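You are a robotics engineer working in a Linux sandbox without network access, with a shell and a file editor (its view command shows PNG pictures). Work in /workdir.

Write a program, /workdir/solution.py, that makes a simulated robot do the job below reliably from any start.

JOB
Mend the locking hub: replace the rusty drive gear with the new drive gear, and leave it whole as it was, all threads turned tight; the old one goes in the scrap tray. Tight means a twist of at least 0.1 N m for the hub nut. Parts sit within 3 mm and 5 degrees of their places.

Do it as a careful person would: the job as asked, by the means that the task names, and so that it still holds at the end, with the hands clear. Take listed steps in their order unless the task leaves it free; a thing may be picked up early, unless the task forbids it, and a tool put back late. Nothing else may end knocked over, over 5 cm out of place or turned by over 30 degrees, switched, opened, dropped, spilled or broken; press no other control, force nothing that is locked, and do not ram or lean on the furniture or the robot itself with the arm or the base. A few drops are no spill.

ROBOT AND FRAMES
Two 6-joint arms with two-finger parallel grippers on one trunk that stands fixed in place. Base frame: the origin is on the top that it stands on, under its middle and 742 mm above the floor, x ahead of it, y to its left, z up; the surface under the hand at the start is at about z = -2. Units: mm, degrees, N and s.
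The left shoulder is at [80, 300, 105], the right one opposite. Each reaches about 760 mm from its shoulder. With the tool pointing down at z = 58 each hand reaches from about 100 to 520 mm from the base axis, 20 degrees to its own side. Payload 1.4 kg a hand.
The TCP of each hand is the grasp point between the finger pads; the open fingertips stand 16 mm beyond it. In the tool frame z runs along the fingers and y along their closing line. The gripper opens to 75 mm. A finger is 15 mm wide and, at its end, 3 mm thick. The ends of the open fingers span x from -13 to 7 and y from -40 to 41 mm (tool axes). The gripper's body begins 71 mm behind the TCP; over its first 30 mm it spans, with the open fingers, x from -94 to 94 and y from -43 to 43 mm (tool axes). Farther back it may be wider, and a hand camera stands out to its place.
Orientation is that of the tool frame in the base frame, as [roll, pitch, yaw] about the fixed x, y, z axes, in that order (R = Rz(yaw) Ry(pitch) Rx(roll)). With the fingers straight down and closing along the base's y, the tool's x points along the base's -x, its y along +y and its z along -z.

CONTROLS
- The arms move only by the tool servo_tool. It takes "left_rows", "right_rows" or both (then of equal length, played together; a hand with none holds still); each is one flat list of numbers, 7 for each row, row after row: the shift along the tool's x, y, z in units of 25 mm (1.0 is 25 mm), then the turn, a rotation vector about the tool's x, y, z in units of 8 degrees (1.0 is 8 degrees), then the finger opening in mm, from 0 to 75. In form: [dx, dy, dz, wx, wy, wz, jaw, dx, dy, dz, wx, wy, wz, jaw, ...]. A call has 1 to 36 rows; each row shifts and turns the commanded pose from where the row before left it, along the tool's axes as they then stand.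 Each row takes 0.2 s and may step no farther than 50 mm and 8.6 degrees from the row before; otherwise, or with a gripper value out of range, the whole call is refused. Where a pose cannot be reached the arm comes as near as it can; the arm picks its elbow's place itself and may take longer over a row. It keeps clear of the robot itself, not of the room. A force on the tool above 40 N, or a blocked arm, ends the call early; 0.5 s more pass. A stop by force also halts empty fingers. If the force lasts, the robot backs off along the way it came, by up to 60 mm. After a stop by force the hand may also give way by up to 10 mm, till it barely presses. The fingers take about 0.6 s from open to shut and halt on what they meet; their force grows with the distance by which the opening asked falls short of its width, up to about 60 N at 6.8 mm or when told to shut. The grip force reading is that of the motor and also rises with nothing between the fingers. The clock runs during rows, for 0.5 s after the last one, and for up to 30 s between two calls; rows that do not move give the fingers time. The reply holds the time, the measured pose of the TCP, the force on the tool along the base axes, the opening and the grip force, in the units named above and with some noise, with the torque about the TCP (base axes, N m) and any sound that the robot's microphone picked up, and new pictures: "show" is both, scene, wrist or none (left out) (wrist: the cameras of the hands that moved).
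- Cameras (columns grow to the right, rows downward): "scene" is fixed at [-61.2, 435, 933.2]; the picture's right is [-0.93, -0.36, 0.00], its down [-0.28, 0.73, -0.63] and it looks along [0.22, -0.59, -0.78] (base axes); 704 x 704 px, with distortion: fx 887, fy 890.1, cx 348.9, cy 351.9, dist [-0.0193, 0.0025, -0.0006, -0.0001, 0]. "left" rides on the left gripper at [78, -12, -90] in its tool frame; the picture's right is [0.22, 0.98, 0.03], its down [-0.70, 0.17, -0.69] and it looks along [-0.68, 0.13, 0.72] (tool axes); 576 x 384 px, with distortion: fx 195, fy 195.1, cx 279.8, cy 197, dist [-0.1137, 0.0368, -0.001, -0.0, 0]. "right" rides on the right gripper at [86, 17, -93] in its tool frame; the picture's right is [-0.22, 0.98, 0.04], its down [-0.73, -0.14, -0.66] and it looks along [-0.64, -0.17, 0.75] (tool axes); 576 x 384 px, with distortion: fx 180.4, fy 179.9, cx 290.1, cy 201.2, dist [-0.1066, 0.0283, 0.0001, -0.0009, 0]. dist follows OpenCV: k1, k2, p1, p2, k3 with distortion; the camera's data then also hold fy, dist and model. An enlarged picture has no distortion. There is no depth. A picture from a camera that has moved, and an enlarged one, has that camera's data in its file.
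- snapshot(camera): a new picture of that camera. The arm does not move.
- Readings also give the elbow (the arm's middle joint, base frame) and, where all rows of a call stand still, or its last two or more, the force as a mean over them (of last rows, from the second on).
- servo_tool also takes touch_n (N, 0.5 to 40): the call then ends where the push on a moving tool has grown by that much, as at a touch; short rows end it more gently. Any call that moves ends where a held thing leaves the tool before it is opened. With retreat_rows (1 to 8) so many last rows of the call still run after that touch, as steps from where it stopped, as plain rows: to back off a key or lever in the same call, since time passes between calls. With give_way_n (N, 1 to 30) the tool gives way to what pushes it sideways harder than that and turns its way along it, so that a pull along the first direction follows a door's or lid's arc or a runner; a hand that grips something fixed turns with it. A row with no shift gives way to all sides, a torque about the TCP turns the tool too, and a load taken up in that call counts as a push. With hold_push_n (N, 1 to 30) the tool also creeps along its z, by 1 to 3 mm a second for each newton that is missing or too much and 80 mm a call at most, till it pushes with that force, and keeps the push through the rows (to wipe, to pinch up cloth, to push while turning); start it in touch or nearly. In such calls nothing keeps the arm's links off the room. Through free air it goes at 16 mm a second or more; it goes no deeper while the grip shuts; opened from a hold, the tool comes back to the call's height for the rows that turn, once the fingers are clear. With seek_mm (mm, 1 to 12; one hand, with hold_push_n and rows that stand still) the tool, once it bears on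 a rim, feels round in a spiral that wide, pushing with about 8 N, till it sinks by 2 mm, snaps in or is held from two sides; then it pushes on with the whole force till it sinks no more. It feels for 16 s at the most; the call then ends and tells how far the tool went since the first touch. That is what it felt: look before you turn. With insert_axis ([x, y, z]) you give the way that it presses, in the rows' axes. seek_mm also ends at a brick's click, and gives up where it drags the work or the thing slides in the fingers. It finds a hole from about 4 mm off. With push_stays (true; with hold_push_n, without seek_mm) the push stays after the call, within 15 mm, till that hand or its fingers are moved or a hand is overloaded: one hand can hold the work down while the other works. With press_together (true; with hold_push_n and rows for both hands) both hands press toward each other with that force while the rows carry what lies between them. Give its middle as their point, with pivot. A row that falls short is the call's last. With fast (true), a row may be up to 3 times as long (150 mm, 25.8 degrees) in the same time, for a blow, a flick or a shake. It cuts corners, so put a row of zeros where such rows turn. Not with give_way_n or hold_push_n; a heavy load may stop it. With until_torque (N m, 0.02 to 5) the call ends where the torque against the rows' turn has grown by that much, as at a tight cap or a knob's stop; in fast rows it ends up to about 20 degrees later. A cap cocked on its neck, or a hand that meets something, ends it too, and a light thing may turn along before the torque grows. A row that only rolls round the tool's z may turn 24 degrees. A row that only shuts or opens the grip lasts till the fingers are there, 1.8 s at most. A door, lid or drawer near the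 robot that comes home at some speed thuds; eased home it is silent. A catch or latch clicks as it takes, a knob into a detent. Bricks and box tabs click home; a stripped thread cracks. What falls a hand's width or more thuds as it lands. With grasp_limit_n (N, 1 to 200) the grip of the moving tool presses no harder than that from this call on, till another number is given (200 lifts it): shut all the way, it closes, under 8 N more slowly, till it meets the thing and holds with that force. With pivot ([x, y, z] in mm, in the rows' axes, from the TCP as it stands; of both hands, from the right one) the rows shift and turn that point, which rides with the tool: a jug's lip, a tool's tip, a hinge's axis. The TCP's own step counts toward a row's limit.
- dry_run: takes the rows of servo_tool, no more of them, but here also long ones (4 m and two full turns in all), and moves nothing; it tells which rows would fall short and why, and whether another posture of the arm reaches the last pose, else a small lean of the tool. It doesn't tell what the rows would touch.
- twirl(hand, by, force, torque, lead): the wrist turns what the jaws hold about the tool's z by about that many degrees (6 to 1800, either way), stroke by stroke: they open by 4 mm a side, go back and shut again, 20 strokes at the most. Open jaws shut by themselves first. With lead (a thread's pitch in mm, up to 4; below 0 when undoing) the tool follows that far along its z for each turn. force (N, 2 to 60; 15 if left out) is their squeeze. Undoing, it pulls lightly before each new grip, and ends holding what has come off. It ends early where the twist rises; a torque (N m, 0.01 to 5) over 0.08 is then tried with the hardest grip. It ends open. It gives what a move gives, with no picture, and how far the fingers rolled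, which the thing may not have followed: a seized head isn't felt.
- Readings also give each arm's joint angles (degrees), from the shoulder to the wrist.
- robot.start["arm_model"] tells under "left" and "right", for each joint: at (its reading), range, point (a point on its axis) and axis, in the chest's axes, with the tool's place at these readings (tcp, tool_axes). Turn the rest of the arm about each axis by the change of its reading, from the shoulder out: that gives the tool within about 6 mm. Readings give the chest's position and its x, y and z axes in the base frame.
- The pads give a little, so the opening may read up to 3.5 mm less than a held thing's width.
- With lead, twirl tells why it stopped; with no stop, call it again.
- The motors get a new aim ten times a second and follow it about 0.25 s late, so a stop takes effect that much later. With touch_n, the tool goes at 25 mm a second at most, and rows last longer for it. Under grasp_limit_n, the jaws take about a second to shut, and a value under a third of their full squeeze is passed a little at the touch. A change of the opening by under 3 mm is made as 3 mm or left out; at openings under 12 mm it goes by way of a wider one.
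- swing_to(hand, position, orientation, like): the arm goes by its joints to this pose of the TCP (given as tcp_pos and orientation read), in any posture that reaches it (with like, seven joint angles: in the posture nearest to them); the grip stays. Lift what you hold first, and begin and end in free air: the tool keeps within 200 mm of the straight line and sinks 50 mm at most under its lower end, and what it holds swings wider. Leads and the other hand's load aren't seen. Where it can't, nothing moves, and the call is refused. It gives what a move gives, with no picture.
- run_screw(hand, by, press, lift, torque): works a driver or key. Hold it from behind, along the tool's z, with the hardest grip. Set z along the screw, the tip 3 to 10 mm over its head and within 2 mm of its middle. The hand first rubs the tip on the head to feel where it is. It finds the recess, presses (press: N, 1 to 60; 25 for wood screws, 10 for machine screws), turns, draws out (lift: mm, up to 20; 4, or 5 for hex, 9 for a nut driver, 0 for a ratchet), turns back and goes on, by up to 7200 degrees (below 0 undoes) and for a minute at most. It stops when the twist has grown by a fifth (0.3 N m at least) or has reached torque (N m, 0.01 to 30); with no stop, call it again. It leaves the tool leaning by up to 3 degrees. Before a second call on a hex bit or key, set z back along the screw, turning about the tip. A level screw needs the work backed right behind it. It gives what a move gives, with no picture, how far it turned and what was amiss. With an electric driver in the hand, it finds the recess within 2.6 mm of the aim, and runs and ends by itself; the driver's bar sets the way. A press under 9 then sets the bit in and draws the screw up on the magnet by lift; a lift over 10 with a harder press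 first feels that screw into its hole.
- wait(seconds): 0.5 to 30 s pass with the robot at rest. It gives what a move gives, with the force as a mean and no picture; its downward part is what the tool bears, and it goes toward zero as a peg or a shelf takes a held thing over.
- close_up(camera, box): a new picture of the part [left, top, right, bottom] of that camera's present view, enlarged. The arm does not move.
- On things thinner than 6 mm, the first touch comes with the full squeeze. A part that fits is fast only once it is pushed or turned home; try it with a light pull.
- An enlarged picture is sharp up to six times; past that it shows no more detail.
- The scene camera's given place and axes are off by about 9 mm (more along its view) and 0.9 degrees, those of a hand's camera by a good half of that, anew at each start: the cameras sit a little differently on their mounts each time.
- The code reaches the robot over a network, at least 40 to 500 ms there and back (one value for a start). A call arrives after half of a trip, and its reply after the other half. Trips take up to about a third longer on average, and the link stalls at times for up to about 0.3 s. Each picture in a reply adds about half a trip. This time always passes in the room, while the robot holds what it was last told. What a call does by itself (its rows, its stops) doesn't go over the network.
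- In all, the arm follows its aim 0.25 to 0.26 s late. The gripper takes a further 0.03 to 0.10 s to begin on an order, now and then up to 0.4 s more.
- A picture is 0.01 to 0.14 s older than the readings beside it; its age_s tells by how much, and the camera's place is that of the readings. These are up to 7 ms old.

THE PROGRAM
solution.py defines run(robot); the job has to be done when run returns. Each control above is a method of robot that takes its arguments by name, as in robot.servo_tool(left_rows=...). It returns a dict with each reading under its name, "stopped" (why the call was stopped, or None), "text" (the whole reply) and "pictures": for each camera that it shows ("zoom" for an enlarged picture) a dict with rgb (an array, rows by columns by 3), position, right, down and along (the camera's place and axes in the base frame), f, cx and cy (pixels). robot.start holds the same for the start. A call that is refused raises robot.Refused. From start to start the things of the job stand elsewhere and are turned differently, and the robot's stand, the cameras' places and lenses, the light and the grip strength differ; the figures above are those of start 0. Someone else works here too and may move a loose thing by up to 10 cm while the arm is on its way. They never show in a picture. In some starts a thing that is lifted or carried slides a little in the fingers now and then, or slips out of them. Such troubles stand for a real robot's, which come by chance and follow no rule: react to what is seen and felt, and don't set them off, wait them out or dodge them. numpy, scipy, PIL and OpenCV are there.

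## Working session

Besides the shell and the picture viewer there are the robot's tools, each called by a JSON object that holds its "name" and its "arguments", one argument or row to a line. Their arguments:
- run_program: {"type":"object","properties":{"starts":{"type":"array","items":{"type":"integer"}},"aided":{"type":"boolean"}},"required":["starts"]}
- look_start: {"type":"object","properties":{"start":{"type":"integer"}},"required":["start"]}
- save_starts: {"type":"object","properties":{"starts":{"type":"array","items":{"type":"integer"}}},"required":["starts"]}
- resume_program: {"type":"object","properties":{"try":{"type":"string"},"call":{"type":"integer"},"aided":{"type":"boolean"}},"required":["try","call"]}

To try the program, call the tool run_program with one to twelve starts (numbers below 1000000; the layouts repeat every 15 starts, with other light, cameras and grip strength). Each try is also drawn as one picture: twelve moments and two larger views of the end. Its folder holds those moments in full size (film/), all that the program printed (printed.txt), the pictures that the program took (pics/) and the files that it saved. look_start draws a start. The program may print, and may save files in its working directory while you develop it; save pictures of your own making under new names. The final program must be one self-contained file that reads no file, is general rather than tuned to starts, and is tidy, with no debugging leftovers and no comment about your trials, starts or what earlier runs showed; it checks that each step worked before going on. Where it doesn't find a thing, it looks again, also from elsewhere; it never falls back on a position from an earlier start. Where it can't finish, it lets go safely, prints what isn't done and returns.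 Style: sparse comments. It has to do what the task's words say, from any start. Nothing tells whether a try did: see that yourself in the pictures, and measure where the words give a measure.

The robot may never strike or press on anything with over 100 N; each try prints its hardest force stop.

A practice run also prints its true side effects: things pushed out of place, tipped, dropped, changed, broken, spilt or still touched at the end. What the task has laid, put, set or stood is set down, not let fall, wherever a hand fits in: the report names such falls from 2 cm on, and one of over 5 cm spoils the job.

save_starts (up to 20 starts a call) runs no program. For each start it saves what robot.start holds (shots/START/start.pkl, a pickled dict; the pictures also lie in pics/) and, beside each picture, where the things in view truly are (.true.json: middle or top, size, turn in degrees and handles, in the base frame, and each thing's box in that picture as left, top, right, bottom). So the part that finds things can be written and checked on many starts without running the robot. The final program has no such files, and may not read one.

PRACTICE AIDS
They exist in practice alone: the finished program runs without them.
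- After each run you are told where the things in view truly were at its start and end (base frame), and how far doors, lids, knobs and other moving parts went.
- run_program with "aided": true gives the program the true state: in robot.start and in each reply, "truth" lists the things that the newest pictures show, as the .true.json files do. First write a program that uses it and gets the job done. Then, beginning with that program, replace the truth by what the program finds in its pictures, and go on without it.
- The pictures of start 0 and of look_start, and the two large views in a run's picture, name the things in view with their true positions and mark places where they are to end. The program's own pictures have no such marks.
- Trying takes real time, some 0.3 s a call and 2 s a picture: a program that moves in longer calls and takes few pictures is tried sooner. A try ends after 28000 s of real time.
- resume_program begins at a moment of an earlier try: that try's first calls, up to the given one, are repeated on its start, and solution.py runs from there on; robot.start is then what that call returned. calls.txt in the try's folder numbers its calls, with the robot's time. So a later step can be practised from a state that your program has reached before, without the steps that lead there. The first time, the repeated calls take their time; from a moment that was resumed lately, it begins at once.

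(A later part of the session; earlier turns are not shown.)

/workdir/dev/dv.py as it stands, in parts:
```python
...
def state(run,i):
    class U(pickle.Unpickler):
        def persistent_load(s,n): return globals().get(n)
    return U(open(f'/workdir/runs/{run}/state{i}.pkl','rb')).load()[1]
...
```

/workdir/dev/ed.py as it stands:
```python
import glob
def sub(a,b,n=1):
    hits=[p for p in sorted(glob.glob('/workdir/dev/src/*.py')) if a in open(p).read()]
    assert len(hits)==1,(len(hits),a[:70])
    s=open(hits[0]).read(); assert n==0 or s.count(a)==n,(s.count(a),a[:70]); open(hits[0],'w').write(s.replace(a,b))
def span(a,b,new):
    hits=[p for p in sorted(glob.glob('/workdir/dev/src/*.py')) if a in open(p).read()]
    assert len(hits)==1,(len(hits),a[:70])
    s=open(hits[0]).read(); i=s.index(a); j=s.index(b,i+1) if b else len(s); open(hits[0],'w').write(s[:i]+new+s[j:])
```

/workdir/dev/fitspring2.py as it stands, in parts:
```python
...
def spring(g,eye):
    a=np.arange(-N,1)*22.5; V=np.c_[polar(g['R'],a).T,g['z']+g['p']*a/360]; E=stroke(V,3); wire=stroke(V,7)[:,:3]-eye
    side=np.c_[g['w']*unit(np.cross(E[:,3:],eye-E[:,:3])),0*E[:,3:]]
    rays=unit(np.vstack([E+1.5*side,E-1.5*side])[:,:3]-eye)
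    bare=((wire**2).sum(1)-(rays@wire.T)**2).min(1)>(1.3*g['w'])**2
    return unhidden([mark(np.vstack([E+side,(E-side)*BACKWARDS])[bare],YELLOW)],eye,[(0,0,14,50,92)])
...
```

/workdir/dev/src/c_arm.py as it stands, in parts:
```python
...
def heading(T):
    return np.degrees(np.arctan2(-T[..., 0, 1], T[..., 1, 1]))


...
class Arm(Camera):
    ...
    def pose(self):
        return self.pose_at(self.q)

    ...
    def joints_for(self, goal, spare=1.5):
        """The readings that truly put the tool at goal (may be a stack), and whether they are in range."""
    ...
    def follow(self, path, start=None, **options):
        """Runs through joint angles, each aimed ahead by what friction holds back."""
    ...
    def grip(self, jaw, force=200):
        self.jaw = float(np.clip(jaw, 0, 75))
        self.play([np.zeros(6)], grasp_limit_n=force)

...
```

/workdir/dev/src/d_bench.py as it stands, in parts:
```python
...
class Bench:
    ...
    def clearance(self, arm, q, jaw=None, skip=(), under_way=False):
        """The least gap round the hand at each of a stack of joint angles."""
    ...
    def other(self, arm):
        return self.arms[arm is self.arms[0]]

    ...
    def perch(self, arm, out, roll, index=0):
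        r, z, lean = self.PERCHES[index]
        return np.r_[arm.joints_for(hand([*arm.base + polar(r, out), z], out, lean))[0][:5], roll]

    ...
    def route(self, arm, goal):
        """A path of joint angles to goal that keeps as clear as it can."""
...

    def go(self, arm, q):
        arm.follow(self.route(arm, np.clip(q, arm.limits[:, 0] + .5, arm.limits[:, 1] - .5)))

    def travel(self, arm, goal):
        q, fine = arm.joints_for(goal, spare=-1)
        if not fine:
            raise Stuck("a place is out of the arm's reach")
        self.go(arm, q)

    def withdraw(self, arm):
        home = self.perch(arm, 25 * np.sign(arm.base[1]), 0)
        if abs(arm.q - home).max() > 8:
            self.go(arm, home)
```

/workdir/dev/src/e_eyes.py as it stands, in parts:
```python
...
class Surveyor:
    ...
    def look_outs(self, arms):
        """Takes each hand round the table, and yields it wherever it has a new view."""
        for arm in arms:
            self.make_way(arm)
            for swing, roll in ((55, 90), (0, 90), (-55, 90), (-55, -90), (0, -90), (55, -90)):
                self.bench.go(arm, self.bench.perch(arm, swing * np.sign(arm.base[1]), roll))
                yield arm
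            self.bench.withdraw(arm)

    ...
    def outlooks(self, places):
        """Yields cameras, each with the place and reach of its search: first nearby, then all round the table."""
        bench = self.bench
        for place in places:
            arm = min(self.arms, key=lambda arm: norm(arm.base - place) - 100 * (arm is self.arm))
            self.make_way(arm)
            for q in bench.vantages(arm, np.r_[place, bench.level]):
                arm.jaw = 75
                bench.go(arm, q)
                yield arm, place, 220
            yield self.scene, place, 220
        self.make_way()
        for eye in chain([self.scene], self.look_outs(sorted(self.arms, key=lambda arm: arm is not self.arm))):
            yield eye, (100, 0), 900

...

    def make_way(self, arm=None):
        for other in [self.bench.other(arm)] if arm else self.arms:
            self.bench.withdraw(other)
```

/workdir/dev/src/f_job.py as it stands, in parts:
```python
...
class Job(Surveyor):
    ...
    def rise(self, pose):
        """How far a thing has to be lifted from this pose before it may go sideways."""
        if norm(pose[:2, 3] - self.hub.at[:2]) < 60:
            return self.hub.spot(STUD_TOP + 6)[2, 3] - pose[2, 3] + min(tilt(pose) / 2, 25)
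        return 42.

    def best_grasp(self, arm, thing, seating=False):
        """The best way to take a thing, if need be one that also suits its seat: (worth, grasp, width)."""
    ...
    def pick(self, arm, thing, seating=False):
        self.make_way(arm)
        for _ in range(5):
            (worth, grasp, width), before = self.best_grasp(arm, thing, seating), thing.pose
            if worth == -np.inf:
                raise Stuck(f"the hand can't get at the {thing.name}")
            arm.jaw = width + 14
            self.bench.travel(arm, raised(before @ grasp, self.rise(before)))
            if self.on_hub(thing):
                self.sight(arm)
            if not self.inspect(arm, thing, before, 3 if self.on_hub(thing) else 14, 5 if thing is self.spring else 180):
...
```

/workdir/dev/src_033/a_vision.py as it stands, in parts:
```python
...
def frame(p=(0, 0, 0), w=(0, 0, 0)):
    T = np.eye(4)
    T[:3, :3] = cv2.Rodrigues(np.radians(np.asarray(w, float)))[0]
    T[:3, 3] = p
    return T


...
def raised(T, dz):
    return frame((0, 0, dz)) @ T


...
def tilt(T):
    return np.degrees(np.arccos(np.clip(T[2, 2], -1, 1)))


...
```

```bash
cd /workdir/dev && grep -n "^park\|^inspect spring\|^inspect cap" ../runs/035_start13/log.txt | cut -c1-200; cat ../runs/035_start13/printed.txt | head -40; cat > m8.py <<'E'
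from dv import *
job=state('035_start13',8); b=job.bench; arm=job.arm
for t in b.things: print(t.name,t.at,round(t.yaw))
def setpose(arm,p,o,j):
    T=frame(p); T[:3,:3]=Rotation.from_euler('xyz',o,degrees=True).as_matrix()
    e,r=arm.errors,arm.rest; arm.errors=0*e; arm.rest=np.eye(4); arm.q=arm.joints_for(T)[0]; arm.errors,arm.rest=e,r; arm.opening=j
setpose(arm,[292.1,-586.0,201.3],[167.4,20.4,93.1],75)
job.spring.pose=frame((193.14,-546.52,4.5),(0,0,job.spring.yaw))
for yaw in range(0,120,20):
  job.spring.pose=frame((193.14,-546.52,4.5),(0,0,yaw))
  w,g,wd=job.best_grasp(arm,job.spring,True); arm.jaw=wd+14
  T=raised(job.spring.pose@g,42); q=arm.joints_for(T)[0]
  print(yaw,w,heading(T),tilt(T),q,[b.clearance(arm,q[None],j,under_way=True) for j in (arm.jaw,75)])
E
python3 m8.py
```

```text
202:park nut [ 332. -216.] 0
458:park nut [ 260. -480.] 0
608:park nut [ 188. -504.] 0
629:inspect cap right 0.54 [ 0.11  0.34 -0.5  -0.02  0.03  0.14]
636:inspect cap right 0.53 [ 0.29 -0.15 -0.09  0.07 -0.09 -0.38]
648:inspect cap right 0.55 [ 0.34  1.65  0.88  0.45  0.01 -0.18]
651:park cap [  80. -600.] 20
654:park cap [ 140. -588.] 0
655:inspect cap right 0.55 [-0.18 -0.04  0.06  0.02  0.13  0.21]
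667:inspect cap right 0.54 [ 0.98  0.35 -1.03  0.59 -2.03  1.01]
671:inspect spring right 0.6 [-0.11  0.08  0.27  0.14  0.26  0.28]
676:inspect spring right 0.58 [-0.12 -0.28 -0.17  0.18  0.41 -0.54]
683:inspect spring right 0.55 [ 0.39 -0.07  2.39 -0.02 -0.11  0.16]
686:park spring [ 248. -552.] 0
687:inspect spring right 0.75 [-0.02 -0.04  0.   -0.18 -0.09  0.02]
701:inspect spring right 0.72 [-0.24 -1.31 -1.07 -1.73 -0.12 -0.32]
754:inspect spring right 0.0 [ 0.  0.  0.  0. -0.  0.]
765:inspect cap right 0.56 [ 0.66  2.51  0.47  0.4  -0.13 -0.41]
770:inspect cap right 0.56 [-0.91 -0.08 -0.06 -0.    0.   -0.11]
779:inspect cap right 0.51 [ 1.45 -0.21  0.1   0.21  0.99  0.02]
983:park new gear [140.  36.] 0
1027:park new gear [140.  36.] 0
hub [ 182.29 -119.69    4.13] 4
rusty gear [ 260.38 -360.61    3.47] -16
spring [ 246.79 -555.01    3.79] -53
cap [ 138.64 -586.79    5.24] -164
nut [ 333.33 -216.94    1.11] -64
nut [ 263.53 -480.84    2.33] -41
nut [ 187.82 -505.9     4.77] -59
new gear [133.56 113.76  -2.63] -166
scrap tray [ 230.66 -365.64    3.19] 17
0 -16.282772118998878 -0.0 180.0 [-54.86   9.15 108.47  62.3   90.27 -57.16] [array([20.56]), array([19.16])]
20 -16.011179183115196 20.0 180.0 [-53.61   6.31 111.7   61.88  90.28 -75.91] [array([29.96]), array([32.78])]
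40 -13.993241428071066 40.0 180.0 [-53.26   3.15 115.11  61.58  90.27 -95.56] [array([22.92]), array([25.81])]
60 -inf 59.99999999999999 180.0 [ -53.99    0.03  118.31   61.48   90.25 -116.3 ] [array([13.82]), array([12.32])]
80 -inf 80.0 180.0 [ -55.9    -2.65  120.89   61.55   90.22 -138.2 ] [array([7.55]), array([-0.64])]
100 -inf 100.0 180.0 [ -58.82   -4.44  122.54   61.67   90.18 -161.12] [array([7.67]), array([-0.66])]
```

```bash
cd /workdir/dev && cp -r src src_035 && python3 - <<'E'
from ed import *
span('    def go(self, arm, q):','    def travel(','''    def lead(self, arm, q):
        if arm.jaw < arm.opening - 5 and not arm.load:
            arm.grip(arm.jaw)
        arm.follow(self.route(arm, np.clip(q, arm.limits[:, 0] + .5, arm.limits[:, 1] - .5)))

    def go(self, arm, q):
        self.withdraw(self.other(arm))
        self.lead(arm, q)

''')
sub('''        if abs(arm.q - home).max() > 8:
            self.go(arm, home)
''','''        if abs(arm.q - home).max() > 8:
            self.lead(arm, home)

    def stand_clear(self):
        for arm in self.arms:
            self.withdraw(arm)
''')
sub('''        for arm in arms:
            self.make_way(arm)
''','''        for arm in arms:
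''')
sub('''            self.make_way(arm)
            for q in bench.vantages''','''            bench.withdraw(bench.other(arm))
            for q in bench.vantages''')
sub('''        self.make_way()
''','''        bench.stand_clear()
''')
span('''
    def make_way(self''',None,'')
sub('''        self.make_way(arm)
        for _ in range(5):''','''        for _ in range(5):''')
sub('''            self.make_way(arm)
''','')
sub('self.make_way','self.bench.stand_clear',2)
E
grep -n make_way src/*.py; tail -5 src/e_eyes.py; cat > m8.py <<'E'
from dv import *
def setpose(arm,p,o,j):
    T=frame(p); T[:3,:3]=Rotation.from_euler('xyz',o,degrees=True).as_matrix()
    e,r=arm.errors,arm.rest; arm.errors=0*e; arm.rest=np.eye(4); arm.q=arm.joints_for(T)[0]; arm.errors,arm.rest=e,r; arm.opening=j
def test(job,thing,seating):
  b=job.bench;arm=job.arm
  w,g,wd=job.best_grasp(arm,thing,seating); arm.jaw=wd+14
  T=raised(thing.pose@g,job.rise(thing.pose)); q=arm.joints_for(T)[0]
  for arm.opening in (75,arm.jaw):
    try: r=len(b.route(arm,q))
    except Stuck as e: r=e
    print(thing.name,round(thing.yaw),round(w),arm.opening,r)
job=state('035_start13',8)
setpose(job.arm,[292.1,-586.0,201.3],[167.4,20.4,93.1],75)
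job.spring.pose=frame((193.14,-546.52,4.5),(0,0,-49)); test(job,job.spring,True)
job=state('035_start14',162)
setpose(job.arm,[168.5,-71.0,218.8],[-166.3,-1.3,-2.4],75)
n=job.nuts[0]; n.lost=False; n.pose=frame((211.77,-119.35,18),(0,0,32)); test(job,n,False)
o=job.bench.other(job.arm); o.q=job.bench.perch(o,25*np.sign(o.base[1]),0); test(job,n,False)
E
python3 m8.py
```

```text
        if not tray:
            raise Stuck("the scrap tray wasn't found")
        bench.things, self.tray = [thing for thing in bench.things if thing is not self.tray] + [tray], tray
        bench.chart(bench.bare)
        log("tray", tray.at, tray.yaw, tray.shape[0, 2:4] * 2)Traceback (most recent call last):
  File "/workdir/dev/m8.py", line 15, in <module>
    job.spring.pose=frame((193.14,-546.52,4.5),(0,0,-49)); test(job,job.spring,True)
                                                           ~~~~^^^^^^^^^^^^^^^^^^^^^
  File "/workdir/dev/m8.py", line 12, in test
    print(thing.name,round(thing.yaw),round(w),arm.opening,r)
                                      ~~~~~^^^
OverflowError: cannot convert float infinity to integer
```

```bash
cd /workdir/dev && echo >> src/e_eyes.py && sed -i 's/round(w),/round(w,1),/; s/^job.spring.pose=frame.*/job.spring.pose=kept("035_start13","dis spring")[0]["fit"]; test(job,job.spring,True); test(job,job.spring,False)/' m8.py && python3 m8.py
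```

```text
spring -50 -21.7 75 there is no clear way for the hand
spring -50 -21.7 50.75591596448037 8
spring -50 -40.0 75 there is no clear way for the hand
spring -50 -40.0 50.75591596448037 8
nut 32 -inf 75 there is no clear way for the hand
nut 32 -inf 26.396521279768457 21
nut 32 -inf 75 there is no clear way for the hand
nut 32 -inf 26.396521279768457 21
```

```bash
cd /workdir/dev && ./mk None 3
```

```text
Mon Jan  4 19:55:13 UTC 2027
```

{"name": "run_program", "arguments": {
  "starts": [5],
  "aided": true
}}

```text
start 5: the program ran to its end; ended at 351 s after 149 calls; force stops 0; side effects: none; picture: runs/036_start5/film.png
truly, at the start (base frame, mm): new drive gear middle [146.0, 47.0, 0.0], turned -63.0 degrees; hub cap middle [183.0, -156.0, 76.0], turned -88.0 degrees; hub nut middle [211.0, -155.0, 98.0], turned -167.0 degrees; hub nut middle [156.0, -126.0, 99.0], turned 77.0 degrees; hub nut middle [158.0, -188.0, 97.0], turned -88.0 degrees; scrap top [288.0, -534.0, -6.0], turned -51.0 degrees; brake cleaner can middle [563.0, 375.0, 96.0], turned -51.0 degrees; brake cleaner can cap middle [563.0, 375.0, 195.0], turned -51.0 degrees; leaflet middle [478.0, -140.0, 130.0], turned -91.0 degrees; scrap tray middle [288.0, -534.0, 5.0], turned -51.0 degrees; washer rest middle [280.0, 38.0, 2.0], turned -117.0 degrees; oxygen sensor box middle [742.0, 426.0, 19.0], turned 100.0 degrees
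truly, at the end (base frame, mm): new drive gear middle [146.0, 47.0, 0.0], turned -63.0 degrees; hub cap middle [183.0, -156.0, 76.0], turned -88.0 degrees; hub nut middle [280.0, -333.0, -4.0], turned 141.0 degrees; hub nut middle [156.0, -126.0, 99.0], turned 77.0 degrees; hub nut middle [158.0, -188.0, 97.0], turned -88.0 degrees; scrap top [288.0, -534.0, -6.0], turned -51.0 degrees; scrap tray middle [288.0, -534.0, 5.0], turned -51.0 degrees; leaflet middle [478.0, -140.0, 130.0], turned -91.0 degrees; brake cleaner can cap middle [563.0, 375.0, 195.0], turned -51.0 degrees; brake cleaner can middle [563.0, 375.0, 96.0], turned -51.0 degrees; washer rest middle [280.0, 38.0, 2.0], turned -117.0 degrees
```

```bash
cd /workdir/dev && ./mk None 99
```

```text
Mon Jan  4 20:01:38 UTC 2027
```

{"name": "run_program", "arguments": {
  "starts": [110,117,118,119,106,107,108,112,115,109],
  "aided": true
}}

```text
start 110: the program ran to its end; ended at 2015 s after 1094 calls; force stops 0; side effects: none; picture: runs/037_start110/film.png
truly, at the start (base frame, mm): new drive gear middle [146.0, 47.0, 0.0], turned -63.0 degrees; hub cap middle [183.0, -156.0, 76.0], turned -88.0 degrees; hub nut middle [211.0, -155.0, 98.0], turned -167.0 degrees; hub nut middle [156.0, -126.0, 99.0], turned 77.0 degrees; hub nut middle [158.0, -188.0, 97.0], turned -88.0 degrees; scrap top [288.0, -534.0, -6.0], turned -51.0 degrees; brake cleaner can middle [563.0, 375.0, 96.0], turned -51.0 degrees; brake cleaner can cap middle [563.0, 375.0, 195.0], turned -51.0 degrees; leaflet middle [478.0, -140.0, 130.0], turned -91.0 degrees; scrap tray middle [288.0, -534.0, 5.0], turned -51.0 degrees; washer rest middle [280.0, 38.0, 2.0], turned -117.0 degrees
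truly, at the end (base frame, mm): new drive gear middle [175.0, -157.0, 57.0], turned -178.0 degrees; hub cap middle [183.0, -156.0, 76.0], turned -88.0 degrees; hub nut middle [211.0, -155.0, 97.0], turned 160.0 degrees; hub nut middle [156.0, -126.0, 97.0], turned -115.0 degrees; hub nut middle [158.0, -188.0, 97.0], turned 157.0 degrees; rusty drive gear middle [275.0, -545.0, 5.0], turned -107.0 degrees; scrap top [288.0, -534.0, -6.0], turned -51.0 degrees; scrap tray middle [288.0, -534.0, 5.0], turned -51.0 degrees; brake cleaner can middle [563.0, 375.0, 96.0], turned -51.0 degrees; leaflet middle [478.0, -140.0, 130.0], turned -91.0 degrees; washer rest middle [280.0, 38.0, 2.0], turned -117.0 degrees

start 117: the program ran to its end; ended at 1854 s after 1151 calls; force stops 0; side effects: none; picture: runs/037_start117/film.png
truly, at the start (base frame, mm): new drive gear middle [144.0, -31.0, 7.0], turned -80.0 degrees; hub cap middle [176.0, -166.0, 81.0], turned -92.0 degrees; hub nut middle [204.0, -166.0, 103.0], turned 63.0 degrees; hub nut middle [152.0, -134.0, 103.0], turned 150.0 degrees; hub nut middle [150.0, -195.0, 102.0], turned -92.0 degrees; scrap top [82.0, -515.0, 1.0], turned -102.0 degrees; brake cleaner can middle [533.0, 327.0, 102.0], turned -132.0 degrees; leaflet middle [457.0, -288.0, 135.0], turned -83.0 degrees; washer rest middle [295.0, 60.0, 9.0], turned 99.0 degrees; scrap tray middle [82.0, -515.0, 11.0], turned -102.0 degrees; oxygen sensor box middle [774.0, 320.0, 29.0], turned 84.0 degrees
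truly, at the end (base frame, mm): new drive gear middle [168.0, -165.0, 63.0], turned -122.0 degrees; hub cap middle [176.0, -165.0, 81.0], turned -91.0 degrees; hub nut middle [204.0, -166.0, 102.0], turned -147.0 degrees; hub nut middle [152.0, -134.0, 102.0], turned -69.0 degrees; hub nut middle [150.0, -195.0, 102.0], turned -159.0 degrees; rusty drive gear middle [70.0, -507.0, 11.0], turned 173.0 degrees; scrap top [82.0, -515.0, 1.0], turned -102.0 degrees; leaflet middle [457.0, -288.0, 135.0], turned -83.0 degrees; scrap tray middle [82.0, -515.0, 11.0], turned -102.0 degrees; brake cleaner can cap middle [533.0, 327.0, 202.0], turned -132.0 degrees; brake cleaner can middle [533.0, 327.0, 102.0], turned -132.0 degrees; washer rest middle [295.0, 60.0, 9.0], turned 99.0 degrees

start 118: the program ran to its end; ended at 1752 s after 1003 calls; force stops 0; side effects: none; picture: runs/037_start118/film.png
truly, at the start (base frame, mm): new drive gear middle [137.0, 112.0, 10.0], turned -106.0 degrees; hub cap middle [191.0, -122.0, 84.0], turned -86.0 degrees; hub nut middle [218.0, -120.0, 106.0], turned -108.0 degrees; hub nut middle [164.0, -93.0, 106.0], turned -47.0 degrees; hub nut middle [168.0, -154.0, 104.0], turned -86.0 degrees; scrap top [239.0, -365.0, 4.0], turned -73.0 degrees; leaflet middle [491.0, -197.0, 125.0], turned -77.0 degrees; scrap tray middle [239.0, -365.0, 14.0], turned -73.0 degrees; brake cleaner can middle [495.0, 495.0, 104.0], turned -132.0 degrees; brake cleaner can cap middle [495.0, 495.0, 203.0], turned -132.0 degrees; washer rest middle [290.0, 43.0, 12.0], turned 90.0 degrees; wheel studs box middle [585.0, -587.0, 25.0], turned -53.0 degrees; oxygen sensor box middle [739.0, 476.0, 30.0], turned 32.0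 degrees
truly, at the end (base frame, mm): new drive gear middle [183.0, -123.0, 66.0], turned -116.0 degrees; hub cap middle [191.0, -121.0, 84.0], turned -86.0 degrees; hub nut middle [218.0, -120.0, 104.0], turned -83.0 degrees; hub nut middle [164.0, -93.0, 104.0], turned -1.0 degrees; hub nut middle [168.0, -154.0, 104.0], turned 52.0 degrees; rusty drive gear middle [262.0, -361.0, 14.0], turned -77.0 degrees; scrap top [239.0, -365.0, 4.0], turned -73.0 degrees; scrap tray middle [239.0, -365.0, 14.0], turned -73.0 degrees; leaflet middle [491.0, -197.0, 125.0], turned -77.0 degrees; washer rest middle [290.0, 43.0, 12.0], turned 90.0 degrees; wheel studs box middle [585.0, -587.0, 25.0], turned -53.0 degrees

start 119: the program ran to its end; ended at 1639 s after 894 calls; force stops 0; side effects: none; picture: runs/037_start119/film.png
truly, at the start (base frame, mm): new drive gear middle [157.0, 144.0, 4.0], turned -131.0 degrees; hub cap middle [163.0, -86.0, 82.0], turned -104.0 degrees; hub nut middle [190.0, -93.0, 104.0], turned -159.0 degrees; hub nut middle [145.0, -49.0, 105.0], turned 10.0 degrees; hub nut middle [129.0, -110.0, 105.0], turned 101.0 degrees; scrap top [129.0, -507.0, -2.0], turned -83.0 degrees; scrap tray middle [129.0, -507.0, 8.0], turned -83.0 degrees; washer rest middle [351.0, 109.0, 6.0], turned 106.0 degrees; wheel studs box middle [370.0, -658.0, 17.0], turned -68.0 degrees; brake cleaner can middle [669.0, 315.0, 87.0], turned -140.0 degrees; leaflet middle [417.0, -189.0, 131.0], turned -108.0 degrees; headlamp bulb box middle [630.0, -635.0, 46.0], turned 53.0 degrees
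truly, at the end (base frame, mm): new drive gear middle [155.0, -84.0, 63.0], turned -134.0 degrees; hub cap middle [163.0, -85.0, 82.0], turned -105.0 degrees; hub nut middle [190.0, -93.0, 103.0], turned -123.0 degrees; hub nut middle [145.0, -49.0, 103.0], turned 133.0 degrees; hub nut middle [129.0, -110.0, 103.0], turned -105.0 degrees; rusty drive gear middle [118.0, -500.0, 8.0], turned -96.0 degrees; scrap top [129.0, -507.0, -2.0], turned -83.0 degrees; scrap tray middle [129.0, -507.0, 8.0], turned -83.0 degrees; leaflet middle [417.0, -189.0, 131.0], turned -108.0 degrees; washer rest middle [351.0, 109.0, 6.0], turned 106.0 degrees; wheel studs box middle [370.0, -658.0, 17.0], turned -68.0 degrees; brake cleaner can cap middle [669.0, 315.0, 176.0], turned -140.0 degrees; brake cleaner can middle [669.0, 315.0, 87.0], turned -140.0 degrees

start 106: the program ran to its end; ended at 2601 s after 1547 calls; force stops 0; side effects: none; picture: runs/037_start106/film.png
truly, at the start (base frame, mm): new drive gear middle [203.0, -135.0, 6.0], turned 111.0 degrees; hub cap middle [134.0, 50.0, 86.0], turned 82.0 degrees; hub nut middle [105.0, 54.0, 109.0], turned 142.0 degrees; hub nut middle [156.0, 14.0, 107.0], turned 82.0 degrees; hub nut middle [165.0, 78.0, 108.0], turned -47.0 degrees; scrap top [250.0, 434.0, -1.0], turned 105.0 degrees; scrap tray middle [250.0, 434.0, 9.0], turned 105.0 degrees
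truly, at the end (base frame, mm): hub cap middle [133.0, 49.0, 86.0], turned 82.0 degrees; hub nut middle [105.0, 54.0, 107.0], turned 62.0 degrees; hub nut middle [156.0, 14.0, 107.0], turned 4.0 degrees; hub nut middle [165.0, 78.0, 107.0], turned 16.0 degrees; rusty drive gear middle [250.0, 427.0, 10.0], turned -146.0 degrees; scrap top [250.0, 434.0, -1.0], turned 105.0 degrees; scrap tray middle [250.0, 434.0, 9.0], turned 105.0 degrees

start 107: the program ran to its end; ended at 1874 s after 953 calls; force stops 0; side effects: none; picture: runs/037_start107/film.png
truly, at the start (base frame, mm): new drive gear middle [160.0, 332.0, 6.0], turned -132.0 degrees; hub cap middle [207.0, 119.0, 87.0], turned -94.0 degrees; hub nut middle [237.0, 117.0, 111.0], turned 12.0 degrees; hub nut middle [182.0, 154.0, 110.0], turned 168.0 degrees; hub nut middle [177.0, 88.0, 110.0], turned 126.0 degrees; scrap top [167.0, -122.0, -1.0], turned -132.0 degrees; washer rest middle [323.0, 320.0, 8.0], turned -101.0 degrees; leaflet middle [479.0, 114.0, 138.0], turned -94.0 degrees; wheel studs box middle [575.0, -390.0, 21.0], turned -93.0 degrees; scrap tray middle [167.0, -122.0, 9.0], turned -132.0 degrees; headlamp bulb box middle [757.0, -342.0, 46.0], turned 135.0 degrees
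truly, at the end (base frame, mm): new drive gear middle [199.0, 120.0, 67.0], turned 55.0 degrees; return spring middle [199.0, 119.0, 86.0], turned -95.0 degrees; hub cap middle [207.0, 120.0, 87.0], turned -94.0 degrees; hub nut middle [237.0, 117.0, 109.0], turned -146.0 degrees; hub nut middle [182.0, 154.0, 109.0], turned -84.0 degrees; hub nut middle [177.0, 88.0, 109.0], turned 143.0 degrees; rusty drive gear middle [150.0, -97.0, 10.0], turned -17.0 degrees; scrap top [167.0, -122.0, -1.0], turned -132.0 degrees; washer rest middle [323.0, 320.0, 8.0], turned -101.0 degrees; scrap tray middle [167.0, -122.0, 9.0], turned -132.0 degrees; leaflet middle [479.0, 114.0, 138.0], turned -94.0 degrees; wheel studs box middle [575.0, -390.0, 21.0], turned -93.0 degrees

start 108: the program ran to its end; ended at 259 s after 154 calls; force stops 0; side effects: none; picture: runs/037_start108/film.png
truly, at the start (base frame, mm): new drive gear middle [-31.0, 105.0, 8.0], turned -101.0 degrees; hub cap middle [173.0, -36.0, 92.0], turned -80.0 degrees; hub nut middle [204.0, -31.0, 117.0], turned 115.0 degrees; hub nut middle [139.0, -7.0, 117.0], turned 3.0 degrees; hub nut middle [151.0, -75.0, 116.0], turned 11.0 degrees; scrap top [267.0, -374.0, 0.0], turned -35.0 degrees; scrap tray middle [267.0, -374.0, 10.0], turned -35.0 degrees; washer rest middle [237.0, 207.0, 10.0], turned -111.0 degrees; brake cleaner can middle [455.0, 524.0, 95.0], turned -26.0 degrees; brake cleaner can cap middle [455.0, 524.0, 188.0], turned -26.0 degrees; leaflet middle [471.0, 7.0, 127.0], turned -76.0 degrees; wheel studs box middle [656.0, -433.0, 21.0], turned -66.0 degrees
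truly, at the end (base frame, mm): new drive gear middle [-69.0, 146.0, 8.0], turned -104.0 degrees; hub cap middle [173.0, -36.0, 92.0], turned -80.0 degrees; hub nut middle [204.0, -31.0, 117.0], turned 115.0 degrees; hub nut middle [139.0, -7.0, 117.0], turned 3.0 degrees; hub nut middle [151.0, -75.0, 116.0], turned 11.0 degrees; scrap top [267.0, -374.0, 0.0], turned -35.0 degrees; scrap tray middle [267.0, -374.0, 10.0], turned -35.0 degrees; washer rest middle [237.0, 207.0, 10.0], turned -111.0 degrees; wheel studs box middle [656.0, -433.0, 21.0], turned -66.0 degrees; leaflet middle [471.0, 7.0, 127.0], turned -76.0 degrees
bringing the new gear within reach f.pick(carrier, thing)
    ~~~~~~~~~^^^^^^^^^^^^^^^^
  File "solution.py", line 1401, in pick
    raise Stuck(f"the fingers missed the {thing.name}")
<run_path>.Stuck: the fingers missed the new gear

start 112: the program ran to its end; ended at 1951 s after 1086 calls; force stops 0; side effects: none; picture: runs/037_start112/film.png
truly, at the start (base frame, mm): new drive gear middle [52.0, 112.0, 6.0], turned -116.0 degrees; hub cap middle [191.0, -65.0, 87.0], turned -90.0 degrees; hub nut middle [220.0, -65.0, 110.0], turned 106.0 degrees; hub nut middle [163.0, -32.0, 111.0], turned 30.0 degrees; hub nut middle [163.0, -98.0, 112.0], turned -115.0 degrees; scrap top [167.0, -488.0, -1.0], turned -96.0 degrees; leaflet middle [445.0, -171.0, 136.0], turned -102.0 degrees; brake cleaner can middle [554.0, 438.0, 92.0], turned -104.0 degrees; brake cleaner can cap middle [554.0, 438.0, 183.0], turned -104.0 degrees; washer rest middle [283.0, 98.0, 8.0], turned -116.0 degrees; scrap tray middle [167.0, -488.0, 8.0], turned -96.0 degrees; wheel studs box middle [536.0, -609.0, 21.0], turned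 -126.0 degrees; oxygen sensor box middle [797.0, 466.0, 26.0], turned 84.0 degrees
truly, at the end (base frame, mm): new drive gear middle [182.0, -65.0, 67.0], turned -120.0 degrees; hub cap middle [190.0, -65.0, 87.0], turned -90.0 degrees; hub nut middle [220.0, -65.0, 110.0], turned -171.0 degrees; hub nut middle [163.0, -32.0, 110.0], turned -96.0 degrees; hub nut middle [163.0, -98.0, 110.0], turned -158.0 degrees; rusty drive gear middle [191.0, -489.0, 10.0], turned -118.0 degrees; scrap top [167.0, -488.0, -1.0], turned -96.0 degrees; scrap tray middle [167.0, -488.0, 8.0], turned -96.0 degrees; leaflet middle [445.0, -171.0, 136.0], turned -102.0 degrees; brake cleaner can cap middle [554.0, 438.0, 183.0], turned -104.0 degrees; brake cleaner can middle [554.0, 438.0, 92.0], turned -104.0 degrees; washer rest middle [283.0, 98.0, 8.0], turned -116.0 degrees; wheel studs box middle [536.0, -609.0, 21.0], turned -126.0 degrees

start 115: the program ran to its end; ended at 2091 s after 1418 calls; force stops 0; side effects: none; picture: runs/037_start115/film.png
truly, at the start (base frame, mm): new drive gear middle [232.0, -7.0, 5.0], turned 75.0 degrees; hub cap middle [101.0, 89.0, 85.0], turned 79.0 degrees; hub nut middle [73.0, 95.0, 109.0], turned -130.0 degrees; hub nut middle [122.0, 52.0, 107.0], turned 79.0 degrees; hub nut middle [135.0, 116.0, 110.0], turned 21.0 degrees; scrap top [247.0, 348.0, -2.0], turned 79.0 degrees; scrap tray middle [247.0, 348.0, 9.0], turned 79.0 degrees
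truly, at the end (base frame, mm): bronze washer middle [110.0, 87.0, 53.0], turned 79.0 degrees; new drive gear middle [110.0, 88.0, 65.0], turned -11.0 degrees; hub cap middle [101.0, 89.0, 85.0], turned 79.0 degrees; hub nut middle [73.0, 95.0, 107.0], turned 47.0 degrees; hub nut middle [122.0, 52.0, 107.0], turned 27.0 degrees; hub nut middle [135.0, 116.0, 107.0], turned 94.0 degrees; rusty drive gear middle [266.0, 340.0, 9.0], turned -168.0 degrees; scrap top [247.0, 348.0, -2.0], turned 79.0 degrees; scrap tray middle [247.0, 348.0, 9.0], turned 79.0 degrees; leaflet middle [-154.0, 171.0, 120.0], turned 89.0 degrees

start 109: the program ran to its end; ended at 1791 s after 1097 calls; force stops 0; side effects: none; picture: runs/037_start109/film.png
truly, at the start (base frame, mm): new drive gear middle [145.0, 40.0, 7.0], turned -103.0 degrees; hub cap middle [153.0, -127.0, 92.0], turned -95.0 degrees; hub nut middle [184.0, -130.0, 118.0], turned -153.0 degrees; hub nut middle [128.0, -90.0, 116.0], turned 78.0 degrees; hub nut middle [121.0, -159.0, 115.0], turned -95.0 degrees; scrap top [117.0, -516.0, 0.0], turned -86.0 degrees; leaflet middle [435.0, -210.0, 136.0], turned -93.0 degrees; brake cleaner can middle [557.0, 425.0, 96.0], turned -106.0 degrees; brake cleaner can cap middle [557.0, 425.0, 189.0], turned -106.0 degrees; scrap tray middle [117.0, -516.0, 10.0], turned -86.0 degrees; washer rest middle [273.0, 19.0, 10.0], turned -118.0 degrees; wheel studs box middle [429.0, -666.0, 21.0], turned -86.0 degrees; oxygen sensor box middle [791.0, 308.0, 25.0], turned 13.0 degrees
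truly, at the end (base frame, mm): new drive gear middle [144.0, -126.0, 71.0], turned -65.0 degrees; hub cap middle [153.0, -127.0, 92.0], turned -95.0 degrees; hub nut middle [184.0, -130.0, 115.0], turned 130.0 degrees; hub nut middle [128.0, -90.0, 115.0], turned -89.0 degrees; hub nut middle [121.0, -159.0, 115.0], turned -59.0 degrees; rusty drive gear middle [134.0, -511.0, 11.0], turned -172.0 degrees; scrap top [117.0, -516.0, 0.0], turned -86.0 degrees; scrap tray middle [117.0, -516.0, 10.0], turned -86.0 degrees; leaflet middle [435.0, -210.0, 136.0], turned -93.0 degrees; brake cleaner can cap middle [557.0, 425.0, 189.0], turned -106.0 degrees; brake cleaner can middle [557.0, 425.0, 96.0], turned -106.0 degrees; wheel studs box middle [429.0, -666.0, 21.0], turned -86.0 degrees; washer rest middle [273.0, 19.0, 10.0], turned -118.0 degrees
```

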